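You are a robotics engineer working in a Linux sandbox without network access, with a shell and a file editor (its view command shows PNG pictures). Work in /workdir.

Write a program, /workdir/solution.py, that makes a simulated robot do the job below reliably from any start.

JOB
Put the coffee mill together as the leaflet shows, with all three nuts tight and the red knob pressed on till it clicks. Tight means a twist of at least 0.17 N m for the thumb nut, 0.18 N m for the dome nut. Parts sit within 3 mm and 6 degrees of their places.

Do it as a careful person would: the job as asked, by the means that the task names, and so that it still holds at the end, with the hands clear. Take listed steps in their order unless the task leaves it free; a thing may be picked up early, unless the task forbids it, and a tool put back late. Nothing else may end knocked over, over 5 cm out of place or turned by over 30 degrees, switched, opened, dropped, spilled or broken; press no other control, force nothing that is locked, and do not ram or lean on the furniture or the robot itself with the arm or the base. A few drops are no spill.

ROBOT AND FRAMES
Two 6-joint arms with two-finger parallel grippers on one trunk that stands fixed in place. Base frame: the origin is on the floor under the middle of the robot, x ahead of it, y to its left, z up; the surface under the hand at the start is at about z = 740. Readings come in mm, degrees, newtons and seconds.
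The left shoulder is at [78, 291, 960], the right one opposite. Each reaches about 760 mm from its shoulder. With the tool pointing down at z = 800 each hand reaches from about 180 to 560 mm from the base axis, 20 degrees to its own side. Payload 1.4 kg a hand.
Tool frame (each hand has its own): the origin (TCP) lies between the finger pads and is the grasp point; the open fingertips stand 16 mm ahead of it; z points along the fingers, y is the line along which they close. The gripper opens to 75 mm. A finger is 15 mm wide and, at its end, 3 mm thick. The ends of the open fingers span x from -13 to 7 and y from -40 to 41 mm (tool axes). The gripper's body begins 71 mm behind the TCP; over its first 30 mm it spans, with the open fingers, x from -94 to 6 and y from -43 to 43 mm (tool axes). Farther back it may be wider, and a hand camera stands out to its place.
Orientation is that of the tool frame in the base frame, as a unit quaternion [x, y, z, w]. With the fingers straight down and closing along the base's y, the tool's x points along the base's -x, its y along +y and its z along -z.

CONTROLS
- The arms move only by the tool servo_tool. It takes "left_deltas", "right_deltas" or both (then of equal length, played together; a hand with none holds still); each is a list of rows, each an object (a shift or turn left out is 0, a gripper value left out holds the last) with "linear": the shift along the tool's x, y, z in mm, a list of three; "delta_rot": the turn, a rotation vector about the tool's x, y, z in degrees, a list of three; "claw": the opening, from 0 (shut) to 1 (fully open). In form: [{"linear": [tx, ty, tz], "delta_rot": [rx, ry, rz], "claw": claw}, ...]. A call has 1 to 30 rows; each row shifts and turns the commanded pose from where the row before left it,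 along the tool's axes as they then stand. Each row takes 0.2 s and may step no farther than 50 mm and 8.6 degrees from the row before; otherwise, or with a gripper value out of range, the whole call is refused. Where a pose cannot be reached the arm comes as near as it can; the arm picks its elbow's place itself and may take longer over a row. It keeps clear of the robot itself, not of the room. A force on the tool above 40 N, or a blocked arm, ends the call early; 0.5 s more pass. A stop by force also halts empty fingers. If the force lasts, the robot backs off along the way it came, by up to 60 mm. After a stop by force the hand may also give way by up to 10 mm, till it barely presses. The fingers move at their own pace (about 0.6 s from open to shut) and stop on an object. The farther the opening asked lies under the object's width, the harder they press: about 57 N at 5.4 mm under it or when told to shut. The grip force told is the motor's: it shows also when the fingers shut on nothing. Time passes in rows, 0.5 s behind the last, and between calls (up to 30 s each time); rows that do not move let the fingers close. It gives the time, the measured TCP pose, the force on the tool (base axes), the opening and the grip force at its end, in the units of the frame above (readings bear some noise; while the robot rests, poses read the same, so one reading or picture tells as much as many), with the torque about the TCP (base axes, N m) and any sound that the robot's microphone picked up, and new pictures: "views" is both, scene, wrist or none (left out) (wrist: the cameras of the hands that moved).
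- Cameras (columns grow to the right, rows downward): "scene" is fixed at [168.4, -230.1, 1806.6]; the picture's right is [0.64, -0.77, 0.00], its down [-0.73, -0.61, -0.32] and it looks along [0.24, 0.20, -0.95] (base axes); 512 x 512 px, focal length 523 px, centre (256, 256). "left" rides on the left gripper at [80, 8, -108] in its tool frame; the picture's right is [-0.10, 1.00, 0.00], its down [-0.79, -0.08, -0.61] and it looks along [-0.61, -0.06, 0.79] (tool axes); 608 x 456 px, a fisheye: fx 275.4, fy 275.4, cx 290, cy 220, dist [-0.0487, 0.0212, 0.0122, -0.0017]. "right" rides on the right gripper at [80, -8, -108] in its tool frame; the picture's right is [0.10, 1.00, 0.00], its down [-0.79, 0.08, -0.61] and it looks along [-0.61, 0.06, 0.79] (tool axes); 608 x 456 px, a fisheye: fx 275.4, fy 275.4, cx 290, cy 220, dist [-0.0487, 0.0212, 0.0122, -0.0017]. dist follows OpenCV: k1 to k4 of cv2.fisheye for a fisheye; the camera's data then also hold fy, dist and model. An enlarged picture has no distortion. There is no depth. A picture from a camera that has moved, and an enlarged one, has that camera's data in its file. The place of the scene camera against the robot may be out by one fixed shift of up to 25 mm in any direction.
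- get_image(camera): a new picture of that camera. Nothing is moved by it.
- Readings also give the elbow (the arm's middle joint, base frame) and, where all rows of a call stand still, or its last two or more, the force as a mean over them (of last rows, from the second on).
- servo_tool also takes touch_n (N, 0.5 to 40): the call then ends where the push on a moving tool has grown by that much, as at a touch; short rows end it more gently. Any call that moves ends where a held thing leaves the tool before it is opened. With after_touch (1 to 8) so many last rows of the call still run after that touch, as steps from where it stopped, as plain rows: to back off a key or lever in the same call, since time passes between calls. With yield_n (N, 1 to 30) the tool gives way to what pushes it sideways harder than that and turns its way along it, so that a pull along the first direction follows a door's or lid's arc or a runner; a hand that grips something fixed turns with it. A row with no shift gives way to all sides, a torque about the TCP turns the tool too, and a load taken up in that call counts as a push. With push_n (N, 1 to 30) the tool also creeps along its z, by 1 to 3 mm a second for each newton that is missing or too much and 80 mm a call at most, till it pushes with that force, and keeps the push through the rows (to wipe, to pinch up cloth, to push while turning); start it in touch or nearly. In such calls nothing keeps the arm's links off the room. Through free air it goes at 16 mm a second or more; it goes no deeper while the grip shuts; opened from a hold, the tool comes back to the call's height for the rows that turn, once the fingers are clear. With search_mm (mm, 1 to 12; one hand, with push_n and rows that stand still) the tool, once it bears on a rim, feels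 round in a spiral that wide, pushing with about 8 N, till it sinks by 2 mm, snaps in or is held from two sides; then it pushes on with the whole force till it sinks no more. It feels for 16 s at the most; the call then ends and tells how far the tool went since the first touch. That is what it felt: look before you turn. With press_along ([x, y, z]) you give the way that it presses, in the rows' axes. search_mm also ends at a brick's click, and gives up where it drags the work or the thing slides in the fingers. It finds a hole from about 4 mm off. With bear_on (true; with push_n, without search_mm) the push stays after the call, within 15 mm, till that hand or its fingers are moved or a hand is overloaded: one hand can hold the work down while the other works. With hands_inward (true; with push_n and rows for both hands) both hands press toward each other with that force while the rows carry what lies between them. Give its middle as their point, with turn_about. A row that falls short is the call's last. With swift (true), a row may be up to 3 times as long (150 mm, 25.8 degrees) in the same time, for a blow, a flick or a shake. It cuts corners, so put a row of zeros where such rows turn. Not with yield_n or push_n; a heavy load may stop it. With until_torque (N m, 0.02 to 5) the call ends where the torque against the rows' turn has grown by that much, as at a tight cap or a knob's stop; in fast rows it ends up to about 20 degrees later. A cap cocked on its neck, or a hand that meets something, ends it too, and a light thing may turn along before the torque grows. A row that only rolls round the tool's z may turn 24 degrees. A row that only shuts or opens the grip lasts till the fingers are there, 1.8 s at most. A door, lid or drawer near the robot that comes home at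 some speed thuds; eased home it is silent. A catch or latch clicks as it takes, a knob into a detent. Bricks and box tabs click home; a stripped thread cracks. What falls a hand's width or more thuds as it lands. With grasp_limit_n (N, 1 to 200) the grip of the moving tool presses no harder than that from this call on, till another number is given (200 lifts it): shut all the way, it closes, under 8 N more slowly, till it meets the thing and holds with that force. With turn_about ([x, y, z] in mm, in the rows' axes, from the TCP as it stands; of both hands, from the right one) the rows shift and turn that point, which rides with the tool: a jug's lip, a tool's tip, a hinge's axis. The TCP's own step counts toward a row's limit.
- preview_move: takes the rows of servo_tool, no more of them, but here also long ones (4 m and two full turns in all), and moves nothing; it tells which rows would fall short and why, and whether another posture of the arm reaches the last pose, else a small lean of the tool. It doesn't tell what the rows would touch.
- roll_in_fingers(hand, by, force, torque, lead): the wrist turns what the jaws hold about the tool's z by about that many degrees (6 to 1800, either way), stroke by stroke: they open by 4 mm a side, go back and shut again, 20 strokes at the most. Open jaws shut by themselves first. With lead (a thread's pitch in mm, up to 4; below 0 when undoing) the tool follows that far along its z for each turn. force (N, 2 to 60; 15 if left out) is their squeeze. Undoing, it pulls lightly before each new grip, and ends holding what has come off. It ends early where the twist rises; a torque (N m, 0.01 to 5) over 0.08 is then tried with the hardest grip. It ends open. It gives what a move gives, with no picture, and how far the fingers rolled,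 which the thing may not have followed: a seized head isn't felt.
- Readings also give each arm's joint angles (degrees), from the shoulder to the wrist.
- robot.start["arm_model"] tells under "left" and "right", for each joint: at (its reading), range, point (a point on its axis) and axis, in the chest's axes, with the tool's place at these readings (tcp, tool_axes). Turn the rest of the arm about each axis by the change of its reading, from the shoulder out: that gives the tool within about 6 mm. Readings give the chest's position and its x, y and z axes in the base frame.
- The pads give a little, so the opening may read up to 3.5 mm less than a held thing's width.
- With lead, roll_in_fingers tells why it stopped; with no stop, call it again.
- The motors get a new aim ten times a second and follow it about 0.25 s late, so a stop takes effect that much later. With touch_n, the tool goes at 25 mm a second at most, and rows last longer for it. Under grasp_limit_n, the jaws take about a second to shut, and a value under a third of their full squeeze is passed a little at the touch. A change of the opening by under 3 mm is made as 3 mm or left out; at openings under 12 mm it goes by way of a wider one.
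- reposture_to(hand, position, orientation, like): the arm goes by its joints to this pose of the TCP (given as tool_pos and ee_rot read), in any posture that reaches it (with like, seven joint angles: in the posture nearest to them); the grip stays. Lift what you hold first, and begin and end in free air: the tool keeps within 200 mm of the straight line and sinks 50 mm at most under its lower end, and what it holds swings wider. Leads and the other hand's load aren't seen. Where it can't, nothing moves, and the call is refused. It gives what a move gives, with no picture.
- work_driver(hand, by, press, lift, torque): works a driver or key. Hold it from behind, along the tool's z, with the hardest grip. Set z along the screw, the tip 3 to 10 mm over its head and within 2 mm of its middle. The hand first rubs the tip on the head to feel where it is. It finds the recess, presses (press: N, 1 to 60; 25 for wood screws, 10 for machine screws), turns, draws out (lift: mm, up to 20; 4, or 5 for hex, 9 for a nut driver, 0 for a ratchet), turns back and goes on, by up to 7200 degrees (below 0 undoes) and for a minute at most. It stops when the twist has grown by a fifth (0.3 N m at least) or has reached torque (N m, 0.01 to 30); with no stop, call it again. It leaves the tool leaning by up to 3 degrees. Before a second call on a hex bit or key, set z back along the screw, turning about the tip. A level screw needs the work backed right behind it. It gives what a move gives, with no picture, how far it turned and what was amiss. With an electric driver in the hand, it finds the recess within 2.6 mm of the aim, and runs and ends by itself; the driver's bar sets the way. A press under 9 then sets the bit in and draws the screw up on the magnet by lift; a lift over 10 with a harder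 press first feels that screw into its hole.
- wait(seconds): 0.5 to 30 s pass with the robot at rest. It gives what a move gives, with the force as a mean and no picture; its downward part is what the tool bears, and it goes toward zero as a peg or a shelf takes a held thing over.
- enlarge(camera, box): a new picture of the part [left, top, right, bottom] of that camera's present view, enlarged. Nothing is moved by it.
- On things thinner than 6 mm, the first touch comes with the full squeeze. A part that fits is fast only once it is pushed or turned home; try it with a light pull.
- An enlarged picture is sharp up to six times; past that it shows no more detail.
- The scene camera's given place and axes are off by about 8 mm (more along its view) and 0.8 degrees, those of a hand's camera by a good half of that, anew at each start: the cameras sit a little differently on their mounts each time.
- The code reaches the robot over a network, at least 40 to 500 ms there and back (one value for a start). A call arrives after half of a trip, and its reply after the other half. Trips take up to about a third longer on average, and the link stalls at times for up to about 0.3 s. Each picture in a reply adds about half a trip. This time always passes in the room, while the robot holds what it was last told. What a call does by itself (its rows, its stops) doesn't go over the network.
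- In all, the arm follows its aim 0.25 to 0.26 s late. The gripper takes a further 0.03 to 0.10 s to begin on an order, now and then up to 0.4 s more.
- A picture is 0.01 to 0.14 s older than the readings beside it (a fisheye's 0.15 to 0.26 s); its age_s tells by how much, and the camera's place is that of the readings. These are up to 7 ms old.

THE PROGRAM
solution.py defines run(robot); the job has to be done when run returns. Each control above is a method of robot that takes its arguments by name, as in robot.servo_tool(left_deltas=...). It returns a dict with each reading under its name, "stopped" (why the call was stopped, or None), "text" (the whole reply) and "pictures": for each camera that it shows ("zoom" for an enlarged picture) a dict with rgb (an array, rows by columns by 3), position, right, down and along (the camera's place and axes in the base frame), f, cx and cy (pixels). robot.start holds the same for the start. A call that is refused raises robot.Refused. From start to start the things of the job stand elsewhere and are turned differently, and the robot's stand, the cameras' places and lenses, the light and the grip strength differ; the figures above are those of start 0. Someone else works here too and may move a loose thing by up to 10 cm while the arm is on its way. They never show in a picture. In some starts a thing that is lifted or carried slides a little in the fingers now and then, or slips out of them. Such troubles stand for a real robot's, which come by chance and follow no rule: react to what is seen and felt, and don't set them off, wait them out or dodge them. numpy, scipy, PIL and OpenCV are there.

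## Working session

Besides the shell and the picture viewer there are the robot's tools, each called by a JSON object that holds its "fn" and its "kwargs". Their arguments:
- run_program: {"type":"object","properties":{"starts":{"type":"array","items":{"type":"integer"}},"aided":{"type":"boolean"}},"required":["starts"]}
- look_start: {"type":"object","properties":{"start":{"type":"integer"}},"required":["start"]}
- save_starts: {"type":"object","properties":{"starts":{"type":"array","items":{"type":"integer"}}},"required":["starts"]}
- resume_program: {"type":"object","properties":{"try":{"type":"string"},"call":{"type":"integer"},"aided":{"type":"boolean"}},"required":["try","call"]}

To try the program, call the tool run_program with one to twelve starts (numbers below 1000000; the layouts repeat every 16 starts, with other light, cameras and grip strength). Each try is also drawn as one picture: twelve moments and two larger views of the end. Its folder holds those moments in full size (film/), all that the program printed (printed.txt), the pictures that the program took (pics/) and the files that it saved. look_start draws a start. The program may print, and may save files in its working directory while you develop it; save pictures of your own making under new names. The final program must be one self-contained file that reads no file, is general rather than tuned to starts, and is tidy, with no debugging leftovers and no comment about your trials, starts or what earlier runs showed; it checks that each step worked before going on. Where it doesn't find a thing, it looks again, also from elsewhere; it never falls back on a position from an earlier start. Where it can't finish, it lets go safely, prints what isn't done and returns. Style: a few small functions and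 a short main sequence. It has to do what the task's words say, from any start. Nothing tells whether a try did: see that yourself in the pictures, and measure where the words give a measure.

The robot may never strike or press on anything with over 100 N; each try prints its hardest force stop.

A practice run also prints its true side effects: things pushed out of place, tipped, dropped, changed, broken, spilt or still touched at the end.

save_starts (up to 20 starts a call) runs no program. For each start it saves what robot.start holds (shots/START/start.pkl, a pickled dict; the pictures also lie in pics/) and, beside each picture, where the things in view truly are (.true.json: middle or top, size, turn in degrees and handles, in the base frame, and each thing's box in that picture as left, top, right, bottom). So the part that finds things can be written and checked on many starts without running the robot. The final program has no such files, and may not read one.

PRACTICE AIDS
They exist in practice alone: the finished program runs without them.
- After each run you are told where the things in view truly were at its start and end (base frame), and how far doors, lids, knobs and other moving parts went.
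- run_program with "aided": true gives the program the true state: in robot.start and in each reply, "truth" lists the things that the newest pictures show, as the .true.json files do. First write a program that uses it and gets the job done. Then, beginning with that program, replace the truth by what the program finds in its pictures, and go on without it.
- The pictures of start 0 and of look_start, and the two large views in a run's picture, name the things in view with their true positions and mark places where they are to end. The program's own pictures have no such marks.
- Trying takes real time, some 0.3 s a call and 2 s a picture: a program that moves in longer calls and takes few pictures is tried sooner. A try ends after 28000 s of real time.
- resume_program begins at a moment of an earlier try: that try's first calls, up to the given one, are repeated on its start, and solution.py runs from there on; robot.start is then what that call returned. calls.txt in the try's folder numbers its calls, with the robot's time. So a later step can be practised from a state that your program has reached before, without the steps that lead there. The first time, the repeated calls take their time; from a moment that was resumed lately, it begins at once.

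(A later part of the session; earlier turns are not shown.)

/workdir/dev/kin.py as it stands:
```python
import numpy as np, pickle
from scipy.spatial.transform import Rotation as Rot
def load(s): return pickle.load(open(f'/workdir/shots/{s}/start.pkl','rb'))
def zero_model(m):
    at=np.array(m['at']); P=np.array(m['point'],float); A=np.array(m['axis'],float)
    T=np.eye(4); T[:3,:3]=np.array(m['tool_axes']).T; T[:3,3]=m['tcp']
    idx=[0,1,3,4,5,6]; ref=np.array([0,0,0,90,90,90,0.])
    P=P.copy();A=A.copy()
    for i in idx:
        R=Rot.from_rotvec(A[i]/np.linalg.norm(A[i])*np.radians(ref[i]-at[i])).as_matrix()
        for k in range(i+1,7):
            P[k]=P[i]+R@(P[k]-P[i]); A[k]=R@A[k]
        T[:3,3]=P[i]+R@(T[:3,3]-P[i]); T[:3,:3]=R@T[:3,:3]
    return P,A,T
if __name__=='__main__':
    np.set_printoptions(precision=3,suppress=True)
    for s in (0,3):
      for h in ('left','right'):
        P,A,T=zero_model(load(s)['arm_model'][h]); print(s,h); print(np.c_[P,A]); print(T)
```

```bash
cd /workdir; cat runs/003_start0/printed.txt | head -100 | cut -c1-330; ls runs runs/003_start0/pics
```

```text
/workdir/runs/003_start0 2
start t 0.0 [ 288.   167.  1001.5] [-0.69  0.   -0.46] [-0.1, 0.5, 0.4] [0.03, 0.0, 0.02] [25.8, 6.6, 0.0, 92.7, 80.4, 89.4, 25.3] None
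zero t 1.0 [ 288.   167.1 1001.5] [-0.69  0.   -0.34] [0.3, -0.4, 0.9] [0.0, -0.01, 0.03] [25.8, 6.6, 0.0, 92.7, 80.4, 89.3, 25.3] None
zero t 2.0 [ 288.   167.1 1001.5] [-0.69  0.   -0.34] [0.2, -0.2, 0.7] [-0.01, 0.02, -0.03] [25.8, 6.6, 0.0, 92.7, 80.4, 89.3, 25.3] None
clock: 2.0
left_tool_pos: [288.0, 167.1, 1001.5]
left_ee_rot: [0.003, 1.0, -0.006, 0.0]
left_contact_force: [0.2, -0.2, 0.7]
left_mean force: [-0.01, 0.35, -0.19]
left_ft_torque: [-0.01, 0.02, -0.03]
left_grip_width: 75.0
left_finger_force: 0.0
left_joint angles: [25.8, 6.6, 0.0, 92.7, 80.4, 89.3, 25.3]
left_elbow: [105.0, 278.1, 1222.1]
right_tool_pos: [267.1, -455.6, 998.9]
right_ee_rot: [0.004, 1.0, -0.005, -0.003]
right_contact_force: [0.0, -0.2, -0.5]
right_mean force: [-0.11, -0.45, -0.18]
right_ft_torque: [0.05, -0.01, -0.02]
right_grip_width: 75.0
right_finger_force: 0.1
right_joint angles: [-31.4, 5.2, 0.0, 94.9, 79.9, 90.7, -30.9]
right_elbow: [96.9, -323.2, 1223.1]
left joints allow a turn about the tool's z of: [150.0, -90.0]
chest position: [0.0, 0.1, 960.0]
chest axes: [[1.0, 0.0, 0.0], [0.0, 1.0, 0.0], [0.0, 0.0, 1.0]]
down80 t 3.3 [285.3 167.7 928.4] [-0.46  0.57 -0.34] [-0.4, 0.7, 1.8] [0.04, 0.1, 0.04] [25.9, 7.6, 0.0, 108.4, 64.3, 89.3, 25.5] None
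zero t 4.3 [290.3 165.4 927. ] [-1.03 -0.57 -0.46] [0.1, -0.2, 3.3] [0.02, 0.11, 0.02] [25.9, 7.6, 0.0, 108.4, 63.0, 89.3, 25.5] None
zero t 5.3 [290.2 165.4 926.9] [-1.03 -0.57 -0.46] [1.3, -1.2, 2.7] [0.05, 0.06, 0.03] [25.9, 7.7, 0.0, 108.4, 63.0, 89.3, 25.5] None
x+1 t 6.1 [289.9 165.3 926.7] [-1.03 -0.57 -0.46] [1.4, -1.0, 3.2] [0.08, 0.03, 0.03] [25.9, 7.6, 0.0, 108.5, 62.9, 89.3, 25.5] None
x+1 t 6.9 [288.6 165.4 926. ] [-0.92 -0.34 -0.46] [1.7, -0.9, 3.4] [0.01, 0.04, -0.03] [26.0, 7.6, 0.0, 108.8, 62.9, 89.3, 25.5] None
x+1 t 7.6 [286.2 166.6 924. ] [-0.69  0.11 -0.46] [3.9, -0.9, 2.6] [0.0, 0.06, -0.02] [26.0, 7.6, 0.0, 109.3, 62.8, 89.3, 25.5] None
x+1 t 8.4 [285.8 166.7 923.6] [-0.69  0.11 -0.46] [4.3, -0.5, 1.6] [0.03, 0.05, -0.06] [26.0, 7.6, 0.0, 109.4, 62.8, 89.3, 25.5] None
x+1 t 9.2 [285.5 166.8 923.4] [-0.57  0.23 -0.46] [3.6, -1.3, 2.4] [0.02, 0.08, -0.04] [26.0, 7.6, 0.0, 109.5, 62.8, 89.3, 25.5] None
x+1 t 10.0 [284.4 167.3 922.7] [-0.46  0.46 -0.46] [4.9, -0.5, 1.2] [0.02, 0.09, -0.08] [26.0, 7.6, 0.0, 109.8, 62.8, 89.3, 25.5] None
x+1 t 10.8 [283.1 167.7 921.4] [-0.34  0.57 -0.46] [5.0, -0.4, 1.9] [0.05, 0.07, -0.05] [26.1, 7.6, 0.0, 110.0, 62.8, 89.3, 25.5] None
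x+1 t 11.6 [282.6 167.5 921.3] [-0.34  0.57 -0.57] [5.7, -1.5, 2.2] [0.02, 0.06, -0.05] [26.1, 7.6, 0.0, 110.1, 62.8, 89.3, 25.5] None
x-1 t 12.3 [282.6 167.4 921.2] [-0.34  0.57 -0.57] [6.0, -0.4, 1.3] [0.01, 0.09, -0.11] [26.2, 7.6, 0.0, 110.1, 62.8, 89.3, 25.5] None
x-1 t 13.1 [282.6 167.5 921.4] [-0.34  0.69 -0.57] [4.3, 0.1, 1.0] [0.0, 0.07, -0.09] [26.2, 7.6, 0.0, 110.1, 62.8, 89.3, 25.5] None
x-1 t 13.9 [282.6 167.5 921.4] [-0.34  0.69 -0.57] [3.0, -0.4, 1.9] [0.06, 0.09, -0.05] [26.2, 7.6, 0.0, 110.1, 62.8, 89.3, 25.5] None
x-1 t 14.7 [282.6 167.6 921.4] [-0.34  0.69 -0.57] [1.5, -0.5, 0.2] [0.05, 0.05, -0.02] [26.2, 7.6, 0.0, 110.1, 62.8, 89.3, 25.5] None
x-1 t 15.4 [282.8 167.7 921.4] [-0.34  0.69 -0.57] [0.4, -0.2, -0.4] [0.05, 0.04, -0.02] [26.1, 7.6, 0.0, 110.1, 62.8, 89.3, 25.5] None
x-1 t 16.2 [283.  167.9 921.4] [-0.34  0.69 -0.57] [-1.8, 0.4, -0.5] [0.04, 0.07, 0.02] [26.1, 7.6, 0.0, 110.0, 62.8, 89.3, 25.5] None
x-1 t 17.0 [283.  167.9 921.4] [-0.34  0.69 -0.57] [-1.8, 0.3, -0.4] [0.03, 0.05, 0.01] [26.1, 7.6, 0.0, 110.0, 62.8, 89.3, 25.5] None
x-1 t 17.8 [283.1 168.2 921.3] [-0.34  0.69 -0.46] [-3.4, 1.6, -0.7] [0.04, 0.03, -0.06] [26.0, 7.6, 0.0, 110.0, 62.8, 89.3, 25.5] None
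y+1 t 18.6 [283.2 168.3 921.4] [-0.34  0.69 -0.34] [-4.0, 1.5, -1.6] [0.02, 0.03, 0.02] [25.9, 7.6, 0.0, 110.0, 62.8, 89.3, 25.5] None
y+1 t 19.4 [283.4 168.5 921.4] [-0.34  0.69 -0.34] [-2.9, 1.0, -0.8] [0.01, 0.05, 0.01] [25.9, 7.6, 0.0, 110.0, 62.8, 89.3, 25.5] None
y+1 t 20.1 [283.5 168.7 921.4] [-0.34  0.57 -0.34] [-2.4, -1.6, 0.4] [0.03, 0.04, 0.06] [25.8, 7.6, 0.0, 110.0, 62.8, 89.4, 25.5] None
y+1 t 20.9 [283.7 168.7 921.5] [-0.34  0.57 -0.34] [-2.0, -0.6, -0.6] [0.03, 0.05, 0.09] [25.8, 7.6, 0.0, 110.0, 62.8, 89.4, 25.5] None
y+1 t 21.7 [284.3 169.9 921.5] [-0.34  0.57 -0.23] [-1.2, -0.6, 0.0] [0.05, 0.07, 0.08] [25.5, 7.6, 0.0, 110.0, 62.8, 89.4, 25.3] None
y+1 t 22.5 [284.5 170.4 921.5] [-0.34  0.57 -0.34] [0.0, -1.6, 0.1] [0.01, 0.04, 0.09] [25.4, 7.6, 0.0, 110.0, 62.8, 89.4, 25.2] None
y+1 t 23.2 [285.2 171.1 921.2] [-0.34  0.57 -0.34] [-0.8, -1.9, 0.2] [0.02, 0.04, 0.09] [25.3, 7.6, 0.0, 110.0, 62.8, 89.4, 25.0] None
y+1 t 24.0 [285.4 172.4 921.3] [-0.34  0.57 -0.23] [1.2, -0.9, 0.0] [0.02, 0.06, 0.07] [25.0, 7.6, 0.0, 110.0, 62.8, 89.4, 24.8] None
y-1 t 24.8 [285.3 172.4 921.3] [-0.34  0.57 -0.34] [1.5, -0.9, 0.7] [0.04, 0.05, 0.04] [25.0, 7.6, 0.0, 110.0, 62.8, 89.4, 24.7] None
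y-1 t 25.6 [285.3 172.3 921.3] [-0.34  0.57 -0.34] [-0.6, -0.6, 0.5] [0.04, 0.04, 0.05] [25.0, 7.6, 0.0, 110.0, 62.8, 89.4, 24.7] None
y-1 t 26.4 [285.3 172.2 921.4] [-0.34  0.57 -0.34] [-1.2, -0.4, -0.4] [0.02, 0.09, 0.03] [25.0, 7.6, 0.0, 110.0, 62.8, 89.4, 24.7] None
y-1 t 27.2 [285.3 171.8 921.4] [-0.46  0.57 -0.34] [-1.3, 1.0, -0.8] [0.06, 0.05, 0.0] [25.2, 7.6, 0.0, 110.0, 62.8, 89.4, 24.8] None
y-1 t 27.9 [285.1 171.5 921.4] [-0.46  0.57 -0.46] [-1.7, 0.5, 0.0] [0.01, 0.07, 0.0] [25.2, 7.6, 0.0, 110.0, 62.8, 89.4, 24.8] None
y-1 t 28.7 [285.  171.1 921.5] [-0.46  0.57 -0.46] [-2.8, 0.9, -0.7] [-0.01, 0.02, -0.06] [25.3, 7.6, 0.0, 110.0, 62.8, 89.3, 24.8] None
y-1 t 29.5 [284.8 170.6 921.5] [-0.46  0.57 -0.57] [-2.9, 4.0, -0.4] [0.03, 0.02, -0.1] [25.4, 7.6, 0.0, 109.9, 62.8, 89.3, 24.8] None
y-1 t 30.3 [284.7 170.2 921.7] [-0.46  0.57 -0.57] [-2.9, 2.6, -1.3] [0.04, 0.03, -0.05] [25.5, 7.6, 0.0, 109.9, 62.8, 89.3, 24.9] None
z-1 t 31.1 [284.8 170.2 921.7] [-0.46  0.57 -0.57] [-2.4, 4.0, -1.0] [0.06, 0.06, -0.04] [25.5, 7.6, 0.0, 109.9, 62.8, 89.3, 24.9] None
z-1 t 31.8 [284.8 170.2 921.8] [-0.46  0.57 -0.57] [-3.1, 3.2, -0.6] [0.02, 0.02, -0.07] [25.5, 7.6, 0.0, 109.9, 62.8, 89.3, 24.9] None
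z-1 t 32.6 [284.8 170.1 921.9] [-0.46  0.57 -0.69] [-3.3, 3.5, -3.0] [0.0, -0.01, -0.09] [25.5, 7.6, 0.0, 109.9, 62.8, 89.3, 24.9] None
z-1 t 33.4 [285.4 169.7 922.4] [-0.46  0.46 -0.69] [-4.0, 4.3, -2.7] [-0.03, -0.03, -0.03] [25.5, 7.7, 0.0, 109.7, 62.8, 89.3, 24.9] None
z-1 t 34.2 [285.7 169.6 922.7] [-0.46  0.34 -0.69] [-3.5, 3.8, -2.9] [-0.01, -0.04, -0.08] [25.5, 7.7, 0.0, 109.6, 62.9, 89.3, 24.9] None
z-1 t 35.0 [286.3 168.9 923.7] [-0.57  0.34 -0.57] [-3.9, 3.6, -3.0] [0.01, -0.07, -0.07] [25.6, 7.6, 0.0, 109.4, 62.9, 89.3, 25.0] None
z-1 t 35.8 [286.8 168.7 924.9] [-0.57  0.23 -0.57] [-3.2, 3.0, -2.4] [-0.02, -0.07, -0.08] [25.6, 7.6, 0.0, 109.1, 63.2, 89.3, 25.0] None
z-1 t 36.5 [286.1 169.  925.3] [-0.46  0.46 -0.57] [-3.0, 3.7, -2.5] [-0.02, -0.05, -0.06] [25.6, 7.6, 0.0, 109.0, 63.5, 89.3, 25.0] None
z+1 t 37.3 [286.1 168.9 925.4] [-0.46  0.46 -0.57] [-2.3, 3.3, -2.6] [-0.01, -0.05, -0.07] [25.6, 7.6, 0.0, 109.0, 63.5, 89.3, 25.0] None
z+1 t 38.1 [286.2 168.8 925.4] [-0.57  0.46 -0.57] [-0.6, 2.4, -1.4] [-0.02, 0.01, -0.05] [25.6, 7.6, 0.0, 109.0, 63.5, 89.3, 25.0] None
z+1 t 38.9 [286.3 168.7 925.4] [-0.57  0.34 -0.57] [-0.2, 2.9, -1.2] [-0.01, 0.02, -0.06] [25.6, 7.6, 0.0, 108.9, 63.5, 89.3, 25.0] None
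z+1 t 39.6 [286.4 168.6 925.4] [-0.57  0.34 -0.57] [-1.3, 1.9, 0.0] [0.01, 0.06, -0.07] [25.7, 7.6, 0.0, 108.9, 63.5, 89.3, 25.0] None
z+1 t 40.4 [286.4 168.6 925.4] [-0.57  0.34 -0.69] [0.1, 2.1, -0.2] [0.04, 0.03, -0.09] [25.7, 7.6, 0.0, 108.9, 63.4, 89.3, 25.0] None
z+1 t 41.2 [286.5 168.5 925.3] [-0.57  0.34 -0.69] [-1.0, 1.1, 0.2] [0.05, 0.04, -0.02] [25.7, 7.7, 0.0, 108.9, 63.4, 89.3, 25.0] None
z+1 t 42.0 [287.1 168.  925.5] [-0.69  0.11 -0.69] [-0.1, 1.6, 1.2] [0.05, 0.05, -0.08] [25.7, 7.7, 0.0, 109.0, 63.2, 89.3, 25.0] None
z+1 t 42.8 [287.8 167.7 925. ] [-0.69  0.   -0.69] [0.6, 0.1, 1.5] [0.02, 0.08, -0.06] [25.7, 7.7, 0.0, 109.0, 63.0, 89.3, 25.0] None
wait t 46.3 [287.8 167.6 924.7] [-0.8  -0.11 -0.69] [0.7, 0.2, 1.9] [0.05, 0.07, -0.03] [25.7, 7.7, 0.0, 109.0, 63.0, 89.3, 25.0] None
{'stopped': None, 'text': 'left hand would fall short: row 1 (row 1: joint 4 at its end (1 is at the shoulder); short by 105.0 mm and 0.0 degrees; no clear posture reaches the last pose from here; it does with the tool turned by [0.0, -30.0, 0.0] degrees about the base axes)', 'left hand would fall short': 'row 1 (row 1: joint 4
{'position': array([ 208.8,  178.7, 1032.9]), 'right': array([ 0.11,  0.99, -0.01]), 'down': array([ 0.79, -0.08,  0.61]), 'along': array([ 0.61, -0.08, -0.79]), 'f': 275.4, 'cx': 290.0, 'cy': 220.0, 'fy': 275.4, 'dist': array([-0.05,  0.02,  0.01, -0.  ]), 'model': 'fisheye', 'age_s': 0.187}
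dict_keys(['stopped', 'text', 'taken', 'pictures'])
(608, 608, 3) {'position': array([ 208.8,  178.7, 1032.9]), 'right': array([ 0.11,  0.99, -0.01]), 'down': array([ 0.79, -0.08,  0.61]), 'along': array([ 0.61, -0.08, -0.79]), 'f': 1630.4, 'cx': 303.8, 'cy': 303.8, 'age_s': 0.163} 5.92 times; it has an f, cx and cy of its own
(608, 608, 3) {'position': array([ 208.8,  178.7, 1032.9]), 'right': array([ 0.11,  0.99, -0.01]), 'down': array([ 0.79, -0.08,  0.61]), 'along': array([ 0.61, -0.08, -0.79]), 'f': 345.7, 'cx': 276.7, 'cy': 117.9, 'age_s': 0.183} 1.26 times; it has an f, cx and cy of its own
(608, 608, 3) {'position': array([ 208.8,  178.7, 1032.9]), 'right': array([ 0.11,  0.99, -0.01]), 'down': array([ 0.79, -0.08,  0.61]), 'along': array([ 0.61, -0.08, -0.79]), 'f': 922.6, 'cx': -393.7, 'cy': 625.6, 'age_s': 0.169} 3.35 times; it has an f, cx and cy of its own
(608, 608, 3) {'position': array([ 208.8,  178.7, 1032.9]), 'right': array([ 0.11,  0.99, -0.01]), 'down': array([ 0.79, -0.08,  0.61]), 'along': array([ 0.61, -0.08, -0.79]), 'f': 772.0, 'cx': 270.1, 'cy': 366.3, 'age_s': 0.189} 2.80 times; it has an f, cx and cy of its own
shut t 48.2 [287.7 167.6 924.7] [-0.8  -0.11 -0.69] [0.9, 0.1, 1.4] [0.0, 0.08, -0.02] [25.7, 7.7, 0.0, 109.0, 62.9, 89.3, 25.0] None
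clock: 48.2
left_tool_pos: [287.7, 167.6, 924.7]
left_ee_rot: [0.006, 1.0, -0.007, 0.001]
left_contact_force: [0.9, 0.1, 1.4]
left_mean force: [1.17, 0.67, 1.51]
left_ft_torque: [0.0, 0.08, -0.02]
left_grip_width: 0.0
left_finger_force: 40.5
left_joint angles: [25.7, 7.7, 0.0, 109.0, 62.9, 89.3, 25.0]
left_elbow: [109.9, 275.9, 1222.0]
right_tool_pos: [267.1, -455.6, 998.9]
right_ee_rot: [0.004, 1.0, -0.005, -0.003]
right_contact_force: [-0.2, 0.2, 0.5]
right_mean force: [0.13, 0.02, 0.21]
runs:
001_start0
003_start0

runs/003_start0/pics:
000_left.json
000_left.png
000_right.json
000_right.png
000_scene.json
000_scene.png
064_left.json
064_left.png
065_zoom.json
065_zoom.png
066_zoom.json
066_zoom.png
067_zoom.json
067_zoom.png
068_zoom.json
068_zoom.png
069_left.json
069_left.png
070_zoom.json
070_zoom.png
```

```bash
cd /workdir; cat > dev/m.py <<'EOF'
import sys, cv2, numpy as np
def montage(files,out,cols=3,scale=1.0):
    ims=[cv2.imread(f) if isinstance(f,str) else f for f in files]
    h=max(i.shape[0] for i in ims); w=max(i.shape[1] for i in ims)
    rows=(len(ims)+cols-1)//cols
    can=np.zeros((rows*h,cols*w,3),np.uint8)
    for k,i in enumerate(ims):
        i=i.copy()
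        if isinstance(files[k],str): cv2.putText(i,files[k].split('/')[-1][:-4],(5,20),0,0.7,(0,255,255),2)
        can[(k//cols)*h:(k//cols)*h+i.shape[0],(k%cols)*w:(k%cols)*w+i.shape[1]]=i
    if scale!=1: can=cv2.resize(can,None,fx=scale,fy=scale,interpolation=cv2.INTER_AREA)
    cv2.imwrite(out,can)
if __name__=='__main__':
    montage(sys.argv[3:],'/workdir/dev/m.png',int(sys.argv[1]),float(sys.argv[2]))
EOF
python3 dev/m.py 3 0.8 runs/003_start0/pics/06[45679]*.png runs/003_start0/pics/070*.png
```

```text
(no output)
```

View /workdir/dev/m.png

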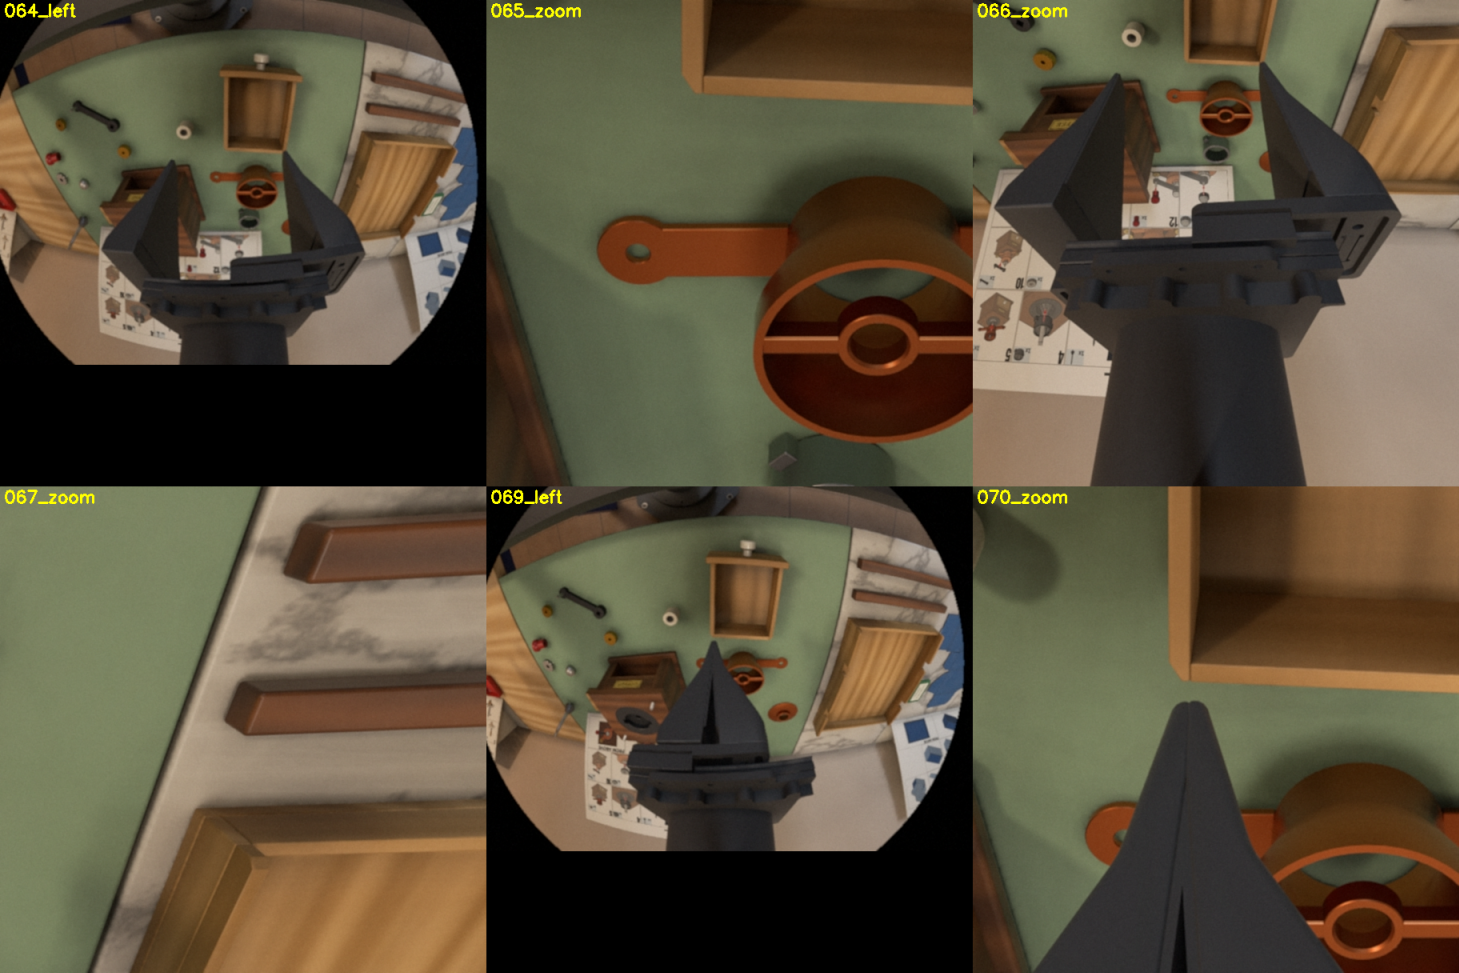

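```bash
cd /workdir
cat > dev/lib0.py <<'EOF'
import numpy as np, pickle, cv2
from scipy.spatial.transform import Rotation as Rot
np.set_printoptions(precision=2,suppress=True,linewidth=200)
SIDE={'left':1,'right':-1}
DOWN=np.diag([-1.,1,-1])
LIM=np.array([[-148,148],[-88,118],[2,175],[-88,88],[-88,88],[-118,118]],float)
def rot(v): return Rot.from_rotvec(np.array(v,float),degrees=True).as_matrix()
def rvec(R): return Rot.from_matrix(R[:3,:3]).as_rotvec(degrees=True)
def rx(a): return rot([a,0,0])
def ry(a): return rot([0,a,0])
def rz(a): return rot([0,0,a])
def frame(p=(0,0,0),R=np.eye(3)):
    T=np.eye(4); T[:3,:3]=R; T[:3,3]=p; return T
inv=np.linalg.inv
def app(T,P): return np.asarray(P,float)@T[:3,:3].T+T[:3,3]
def chain(hand,q):
    T=frame([60,300*SIDE[hand],960],rz(q[0])); out=[T]
    for p,R in (([20,0,0],ry(q[1])),([0,0,264],ry(q[2]-90)),([245,0,60],ry(q[3]-90)),([0,0,-74],rx(q[4])),([0,0,0],rz(q[5])),([-44,0,-166.3],DOWN)):
        T=T@frame(p,R); out.append(T)
    return out
def fk(hand,q): return chain(hand,q)[-1]
def jac(hand,q):
    c=chain(hand,q); J=np.zeros((6,6))
    for i,a in enumerate((2,1,1,1,0,2)):
        ax=c[i][:3,a]; J[:3,i]=np.cross(ax,c[-1][:3,3]-c[i][:3,3])*np.pi/180; J[3:,i]=ax
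    return J
def ik(hand,T):
    W=app(T,[-44,0,-166.3])-[60,300*SIDE[hand],960]
    a1=np.degrees(np.arctan2(W[1],W[0]))
    R=rz(-a1)@T[:3,:3]@DOWN
    pitch,a6,a7=Rot.from_matrix(R).as_euler('YXZ',degrees=True)
    P=rz(-a1)@W-ry(pitch)@[0,0,-74]-[20,0,0]
    d=np.hypot(P[0],P[2]); L1,L2=264,np.hypot(245,60)
    c=(d*d-L1*L1-L2*L2)/(2*L1*L2)
    if abs(c)>1: return None
    e=np.arccos(c)
    a2=np.degrees(np.arctan2(P[0],P[2])-np.arctan2(L2*np.sin(e),L1+L2*np.cos(e)))
    a4=np.degrees(e+np.arctan2(60,245))
    return np.array([a1,a2,a4,pitch+270-a2-a4-90,a6,a7])
def margin(q):
    if q is None: return -99
    return min((q-LIM[:,0]).min(),(LIM[:,1]-q).min(),q[2]-20)
def pose(r,h): return frame(r[h+'_tool_pos'],Rot.from_quat(r[h+'_ee_rot']).as_matrix())
def joints(r,h):
    j=r[h+'_joint angles']; s=SIDE[h]
    return np.array([-s*j[0],j[1],j[3],j[4],s*(j[5]-90),s*j[6]])
def tool(p,yaw,tilt): return frame(p,rz(yaw)@ry(-tilt)@DOWN)
def bearing(h,p): return np.degrees(np.arctan2(p[1]-300*SIDE[h],p[0]-60))
def project(pic,P):
    c=(np.asarray(P,float)-pic['position'])@np.array([pic['right'],pic['down'],pic['along']]).T
    if 'dist' in pic:
        r=np.hypot(c[...,0],c[...,1])+1e-9; t=np.arctan2(r,c[...,2]); k=pic['dist']
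        s=t*(1+k[0]*t**2+k[1]*t**4+k[2]*t**6+k[3]*t**8)/r
    else: s=1/c[...,2]
    return c[...,:2]*s[...,None]*pic['f']+[pic['cx'],pic['cy']]
class Bot:
    def __init__(s,robot):
        s.robot=robot; s.r=robot.start; s.cmd={h:pose(s.r,h) for h in SIDE}; s.log=[]; s.pic=dict(robot.start['pictures']); s.shots=[]
    def rows(s,h,poses,claw=None,**kw):
        while poses:
            part,poses=poses[:30],poses[30:]; rows=[]
            for T in part:
                D=inv(s.cmd[h])@T; s.cmd[h]=T
                rows.append({'linear':D[:3,3].tolist(),'delta_rot':rvec(D).tolist()})
            if claw is not None: rows[0]['claw']=claw
            s.r=s.robot.servo_tool(**{h+'_deltas':rows},**kw)
            s.log.append((h,s.cmd[h].copy(),{k:v for k,v in s.r.items() if k!='pictures'}))
            s.pic.update(s.r['pictures'])
            if s.r['stopped']: print('STOP',s.r['stopped']); break
        return s.r
    def line(s,h,T,step=30,hold=0,**kw):
        A=s.cmd[h]; v=rvec(T[:3,:3]@A[:3,:3].T); d=T[:3,3]-A[:3,3]
        n=int(max(1,np.ceil(np.linalg.norm(d)/step),np.ceil(np.linalg.norm(v)/8)))
        return s.rows(h,[frame(A[:3,3]+d*k/n,rot(v*k/n)@A[:3,:3]) for k in range(1,n+1)]+[T]*hold,**kw)
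    def swing(s,h,T,hold=0,**kw):
        a,b=ik(h,s.cmd[h]),ik(h,T); assert margin(b)>0,b
        n=int(max(1,np.ceil(abs(b-a).max()/4)))
        return s.rows(h,[fk(h,a+(b-a)*k/n) for k in range(1,n+1)]+[T]*hold,**kw)
    def campic(s,h):
        p=dict(s.robot.start['pictures'][h]); M=pose(s.r,h)@inv(pose(s.robot.start,h))
        p['position']=app(M,p['position'])
        for k in('right','down','along'): p[k]=M[:3,:3]@p[k]
        return p
    def zoom(s,h,P,half,tag=''):
        p=s.campic(h) if h!='scene' else s.robot.start['pictures'][h]
        u=project(p,P); w=half/np.linalg.norm(np.array(P)-p['position'])*p['f']
        H,W=p['rgb'].shape[:2]
        box=[int(max(0,u[0]-w)),int(max(0,u[1]-w)),int(min(W,u[0]+w)),int(min(H,u[1]+w))]
        r=s.robot.enlarge(camera=h,box=box); z=r['pictures']['zoom']
        s.shots.append(dict(tag=tag,hand=h,pic=z,r={k:v for k,v in s.r.items() if k!='pictures'},truth=r.get('truth')))
        return z
    def full(s,h,tag=''):
        r=s.robot.get_image(camera=h); z=r['pictures'][h]
        s.shots.append(dict(tag=tag,hand=h,pic=z,r={k:v for k,v in s.r.items() if k!='pictures'},truth=r.get('truth')))
        return z
    def save(s): pickle.dump(dict(log=s.log,shots=s.shots,start=s.robot.start),open('log.pkl','wb'))
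def truth(robot,name): return [t for t in robot.start['truth'] if t['name']==name]
EOF
cat > dev/t.py <<'EOF'
from lib0 import *
import kin
for s in (0,3,9):
    st=kin.load(s)
    for h in SIDE:
        q=joints(st,h); T=pose(st,h)
        print(q, ik(h,T), (inv(T)@fk(h,q))[:3,3], rvec(inv(T)@fk(h,q)))
        p=st['pictures'][h]; C=inv(T)@frame(p['position'],np.array([p['right'],p['down'],p['along']]).T); print('   cam',C[:3,3],rvec(C))
for z in (750,800,865,945,965,1000,1030):
    o=[]
    for tilt in (0,10,15,20,25,30,45,60,90):
        ok=[d for d in range(100,800,5) if margin(ik('left',tool([60+d,300,z],0,tilt)))>3]
        o.append(f'{tilt}:{ok[0]}-{ok[-1]}' if ok else '-')
    print(z,o)
EOF
cd dev; python3 t.py
```

```text
[-25.8   6.6  92.7  80.4  -0.6  25.3] [-25.78   6.57  92.75  80.38  -0.62  25.32] [-0.11 -0.09 -0.07] [-0.02 -0.01  0.04]
   cam [  79.18    8.67 -108.22] [-28.39 -31.29  91.73]
[-31.4   5.2  94.9  79.9  -0.7  30.9] [-31.47   5.18  94.94  79.87  -0.67  31.01] [-0.2   0.21 -0.11] [0.03 0.02 0.04]
   cam [  80.29   -8.33 -108.55] [-30.48 -27.69  81.09]
[-43.1  16.4  80.8  83.9   0.5  42.7] [-43.14  16.37  80.89  83.78   0.61  42.68] [ 0.18  0.01 -0.29] [ 0.03  0.12 -0.05]
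   cam [  78.71    7.55 -108.39] [-28.35 -31.36  91.65]
[ 7.8  2.1 97.4 80.5  0.4 -7.3] [ 7.71  2.07 97.38 80.49  0.45 -7.37] [0.14 0.13 0.19] [ 0.06  0.05 -0.16]
   cam [  80.15   -7.75 -108.17] [-30.49 -27.76  80.95]
[-27.1   8.4  90.5  80.7  -0.6  26.5] [-27.16   8.37  90.48  80.74  -0.56  26.47] [-0.18  0.08  0.21] [ 0.03  0.03 -0.09]
   cam [  80.49    7.84 -108.27] [-28.37 -31.36  91.62]
[-27.8   5.6  94.4  80.1  -0.7  27.3] [-27.7    5.66  94.3   80.18  -0.72  27.24] [ 0.29 -0.35  0.19] [ 0.   -0.05  0.04]
   cam [  79.31   -7.91 -108.  ] [-30.65 -27.76  80.97]
750 ['0:100-485', '10:115-530', '15:135-550', '20:155-570', '25:180-595', '30:200-615', '45:260-670', '60:335-715', '90:600-745']
800 ['0:100-480', '10:100-525', '15:100-545', '20:120-565', '25:145-590', '30:175-610', '45:250-670', '60:305-720', '90:580-760']
865 ['0:100-465', '10:100-510', '15:100-530', '20:100-550', '25:100-575', '30:100-595', '45:135-660', '60:285-715', '90:530-770']
945 ['0:100-410', '10:100-475', '15:100-500', '20:100-520', '25:100-545', '30:100-565', '45:100-635', '60:165-700', '90:355-770']
965 ['0:100-385', '10:100-460', '15:100-485', '20:100-510', '25:100-535', '30:100-555', '45:100-630', '60:155-690', '90:350-770']
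1000 ['0:120-330', '10:100-425', '15:100-460', '20:100-490', '25:100-515', '30:100-540', '45:100-610', '60:125-680', '90:315-765']
1030 ['-', '10:135-380', '15:115-425', '20:100-465', '25:100-495', '30:100-520', '45:100-595', '60:125-665', '90:235-760']
```

```bash
cd /workdir; cat > solution.py <<'EOF'
import sys; sys.path.insert(0,'/workdir/dev')
from lib0 import *
def run(robot):
    b=Bot(robot)
    def visit(h,name,half,up,tilts,k=0,yaws=(0,)):
        t=truth(robot,name)[k]; c=np.array(t['centre'])
        for tilt in tilts:
          for yw in yaws:
            T=tool([c[0],c[1],t['foot_top_z'][1]+up],bearing(h,c)+yw,tilt)
            if margin(ik(h,T))<1: print('skip',name,tilt); continue
            hi=frame([0,0,max(0,930-b.cmd[h][2,3])])@b.cmd[h]; hi2=frame([0,0,max(0,930-T[2,3])])@T
            if np.linalg.norm(T[:2,3]-b.cmd[h][:2,3])>5:
                if margin(ik(h,hi))>0: b.swing(h,hi)
                else: b.swing(h,tool(hi[:3,3],bearing(h,hi[:3,3]),35))
                if margin(ik(h,hi2))>0: b.swing(h,hi2)
                else: b.swing(h,tool(hi2[:3,3],bearing(h,c),35))
            b.swing(h,T,hold=3)
            b.zoom(h,c,half,f'{name}|{tilt}|{yw}')
    visit('left','grounds drawer',110,70,(0,25),yaws=(0,40))
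    visit('left','bearing bush',36,45,(0,25))
    visit('left','copper hopper',100,50,(0,25))
    visit('left','copper hopper',50,50,(35,))
    visit('left','ring burr',42,50,(5,30))
    visit('left','hopper lid',50,45,(15,35))
    visit('left','mill case',110,70,(20,30,45))
    visit('left','mill case',130,70,(30,),yaws=(-25,25))
    b.swing('left',pose(robot.start,'left'))
    visit('right','mill crank',72,45,(0,25),yaws=(0,40))
    visit('right','thumb nut',32,45,(0,25))
    visit('right','crank knob',38,45,(0,20),yaws=(0,60,-60))
    visit('right','notched collar',34,45,(0,25))
    visit('right','dome nut',32,45,(0,25))
    visit('right','burr spindle',70,45,(25,45))
    b.save()
EOF
```

```text
(no output)
```

{"fn": "run_program", "kwargs": {"starts": [0], "aided": true}}

```text
start 0: the program ran to its end; ended at 176 s after 98 calls; force stops 0; side effects: none; picture: runs/004_start0/film.png
truly, at the start (base frame, mm): mill case middle [481.0, 15.0, 796.0], turned -86.0 degrees; grounds drawer middle [298.0, 193.0, 763.0], turned -95.0 degrees; burr spindle middle [571.0, -260.0, 797.0], turned 163.0 degrees; ring burr middle [537.0, 178.0, 751.0], turned 45.0 degrees; copper hopper middle [438.0, 191.0, 763.0], turned -91.0 degrees; bearing bush middle [335.0, 89.0, 754.0], turned 27.0 degrees; hopper lid middle [579.0, 283.0, 747.0], turned -160.0 degrees; notched collar middle [433.0, -254.0, 744.0], turned 5.0 degrees; mill crank middle [297.0, -73.0, 753.0], turned -125.0 degrees; thumb nut middle [298.0, -164.0, 747.0], turned -45.0 degrees; thumb nut middle [371.0, -33.0, 747.0], turned 15.0 degrees; dome nut middle [448.0, -181.0, 749.0], turned -124.0 degrees; crank knob middle [369.0, -235.0, 753.0], turned 91.0 degrees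; seal stand middle [379.0, -760.0, 749.0], turned 90.0 degrees; dark bar middle [302.0, 485.0, 748.0], turned -90.0 degrees; dark bar middle [252.0, 485.0, 748.0], turned -90.0 degrees
truly, at the end (base frame, mm): mill case middle [481.0, 15.0, 796.0], turned -86.0 degrees; grounds drawer middle [298.0, 193.0, 763.0], turned -95.0 degrees; burr spindle middle [571.0, -260.0, 797.0], turned 163.0 degrees; ring burr middle [537.0, 178.0, 751.0], turned 45.0 degrees; copper hopper middle [438.0, 191.0, 763.0], turned -91.0 degrees; bearing bush middle [335.0, 89.0, 754.0], turned 27.0 degrees; hopper lid middle [579.0, 283.0, 747.0], turned -160.0 degrees; notched collar middle [433.0, -254.0, 744.0], turned 5.0 degrees; mill crank middle [297.0, -73.0, 753.0], turned -125.0 degrees; thumb nut middle [298.0, -164.0, 747.0], turned -45.0 degrees; thumb nut middle [371.0, -33.0, 747.0], turned 15.0 degrees; dome nut middle [441.0, -116.0, 749.0], turned -130.0 degrees; crank knob middle [369.0, -235.0, 753.0], turned 91.0 degrees; spindle rest middle [535.0, -128.0, 750.0], turned 90.0 degrees; coffee mill leaflet middle [690.0, -2.0, 873.0], turned -88.0 degrees; dark bar middle [302.0, 485.0, 748.0], turned -90.0 degrees
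```

```bash
cd /workdir; cat runs/004_start0/printed.txt; cat > dev/sh.py <<'EOF'
import sys,pickle,cv2,numpy as np
from m import montage
L=pickle.load(open(sys.argv[1]+'/log.pkl','rb'))
if len(sys.argv)==2:
    for i,s in enumerate(L['shots']): print(i,s['tag'],round(s['pic']['f']),end='; ')
else:
    ims=[]
    for i in map(int,sys.argv[4:]):
        s=L['shots'][i]; im=s['pic']['rgb'][::-1,::-1,::-1].copy() if s['hand']!='scene' else s['pic']['rgb'][:,:,::-1].copy()
        im=(255*(im/255.)**0.75).astype(np.uint8)
        cv2.putText(im,f"{i} {s['tag']}",(5,20),0,0.7,(0,255,255),2); ims.append(im)
    montage(ims,'/workdir/dev/m.png',int(sys.argv[2]),float(sys.argv[3]))
EOF
cd dev; python3 sh.py ../runs/004_start0; python3 sh.py ../runs/004_start0 4 0.8 0 1 2 3 4 5 6 8 9 10 11 12
```

```text
0 grounds drawer|0|0 400; 1 grounds drawer|0|40 404; 2 grounds drawer|25|0 349; 3 grounds drawer|25|40 344; 4 bearing bush|0|0 1445; 5 bearing bush|25|0 1244; 6 copper hopper|0|0 429; 7 copper hopper|25|0 347; 8 copper hopper|35|0 782; 9 ring burr|5|0 1195; 10 ring burr|30|0 1013; 11 hopper lid|15|0 884; 12 hopper lid|35|0 792; 13 mill case|20|0 446; 14 mill case|30|0 383; 15 mill case|45|0 340; 16 mill case|30|-25 324; 17 mill case|30|25 323; 18 mill crank|0|0 637; 19 mill crank|0|40 630; 20 mill crank|25|0 523; 21 mill crank|25|40 523; 22 thumb nut|0|0 1576; 23 thumb nut|25|0 1398; 24 crank knob|0|0 1390; 25 crank knob|0|60 1381; 26 crank knob|0|-60 1384; 27 crank knob|20|0 1218; 28 crank knob|20|60 1218; 29 crank knob|20|-60 1214; 30 notched collar|0|0 1495; 31 notched collar|25|0 1308; 32 dome nut|0|0 1622; 33 dome nut|25|0 1416; 34 burr spindle|25|0 640; 35 burr spindle|45|0 532; 
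```

View /workdir/dev/m.png

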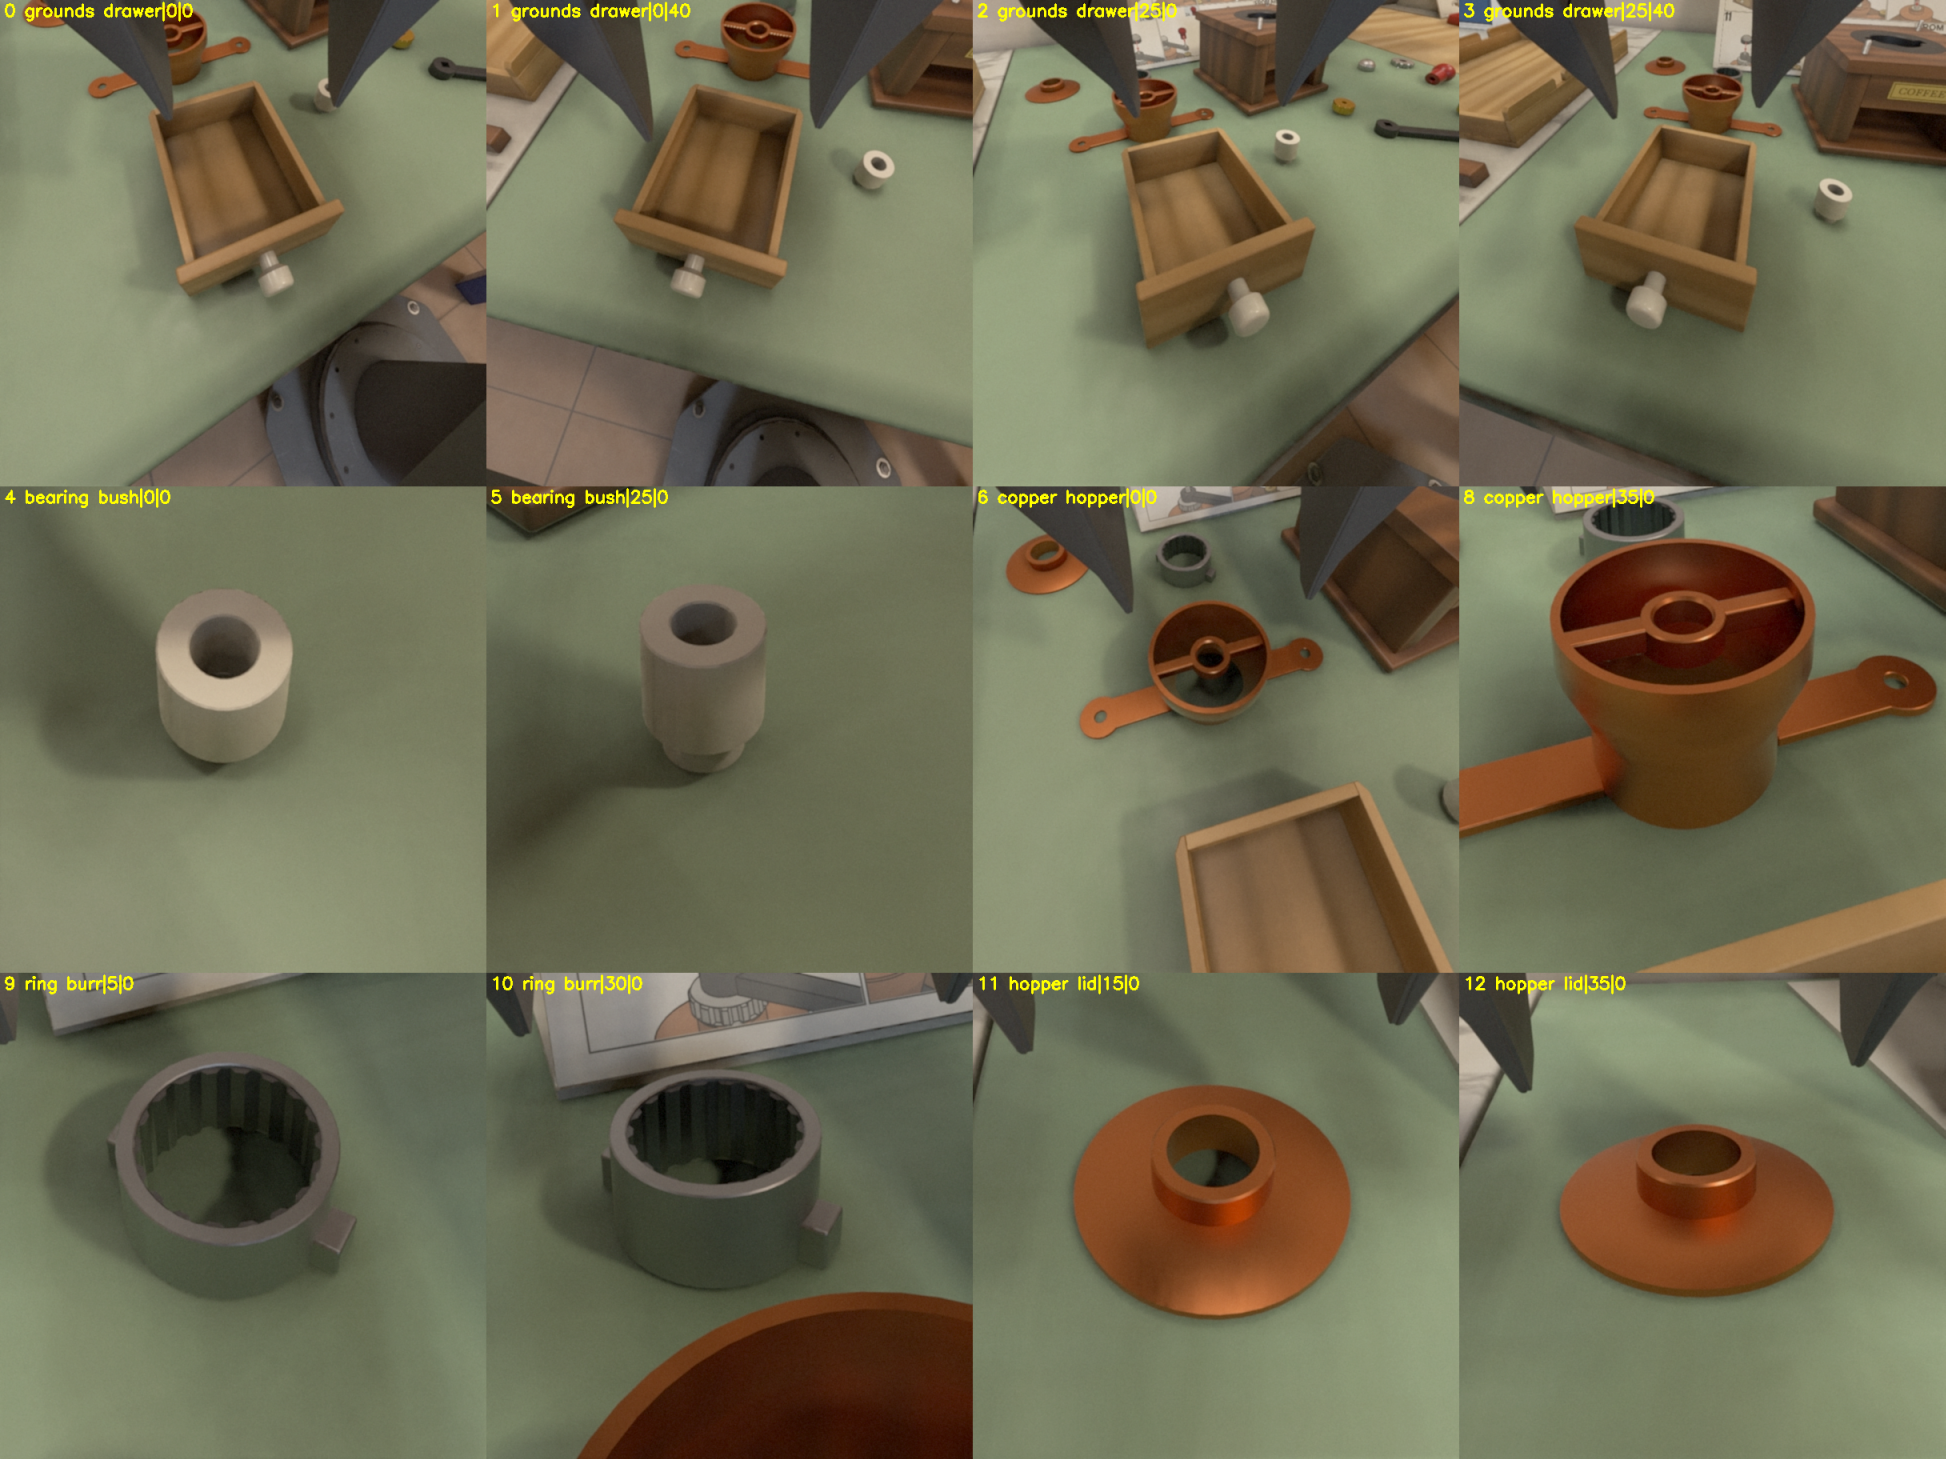

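```bash
cd /workdir/dev; python3 sh.py ../runs/004_start0 4 0.8 13 15 17 18 21 22 23 24 26 31 34 35
```

```text
(no output)
```

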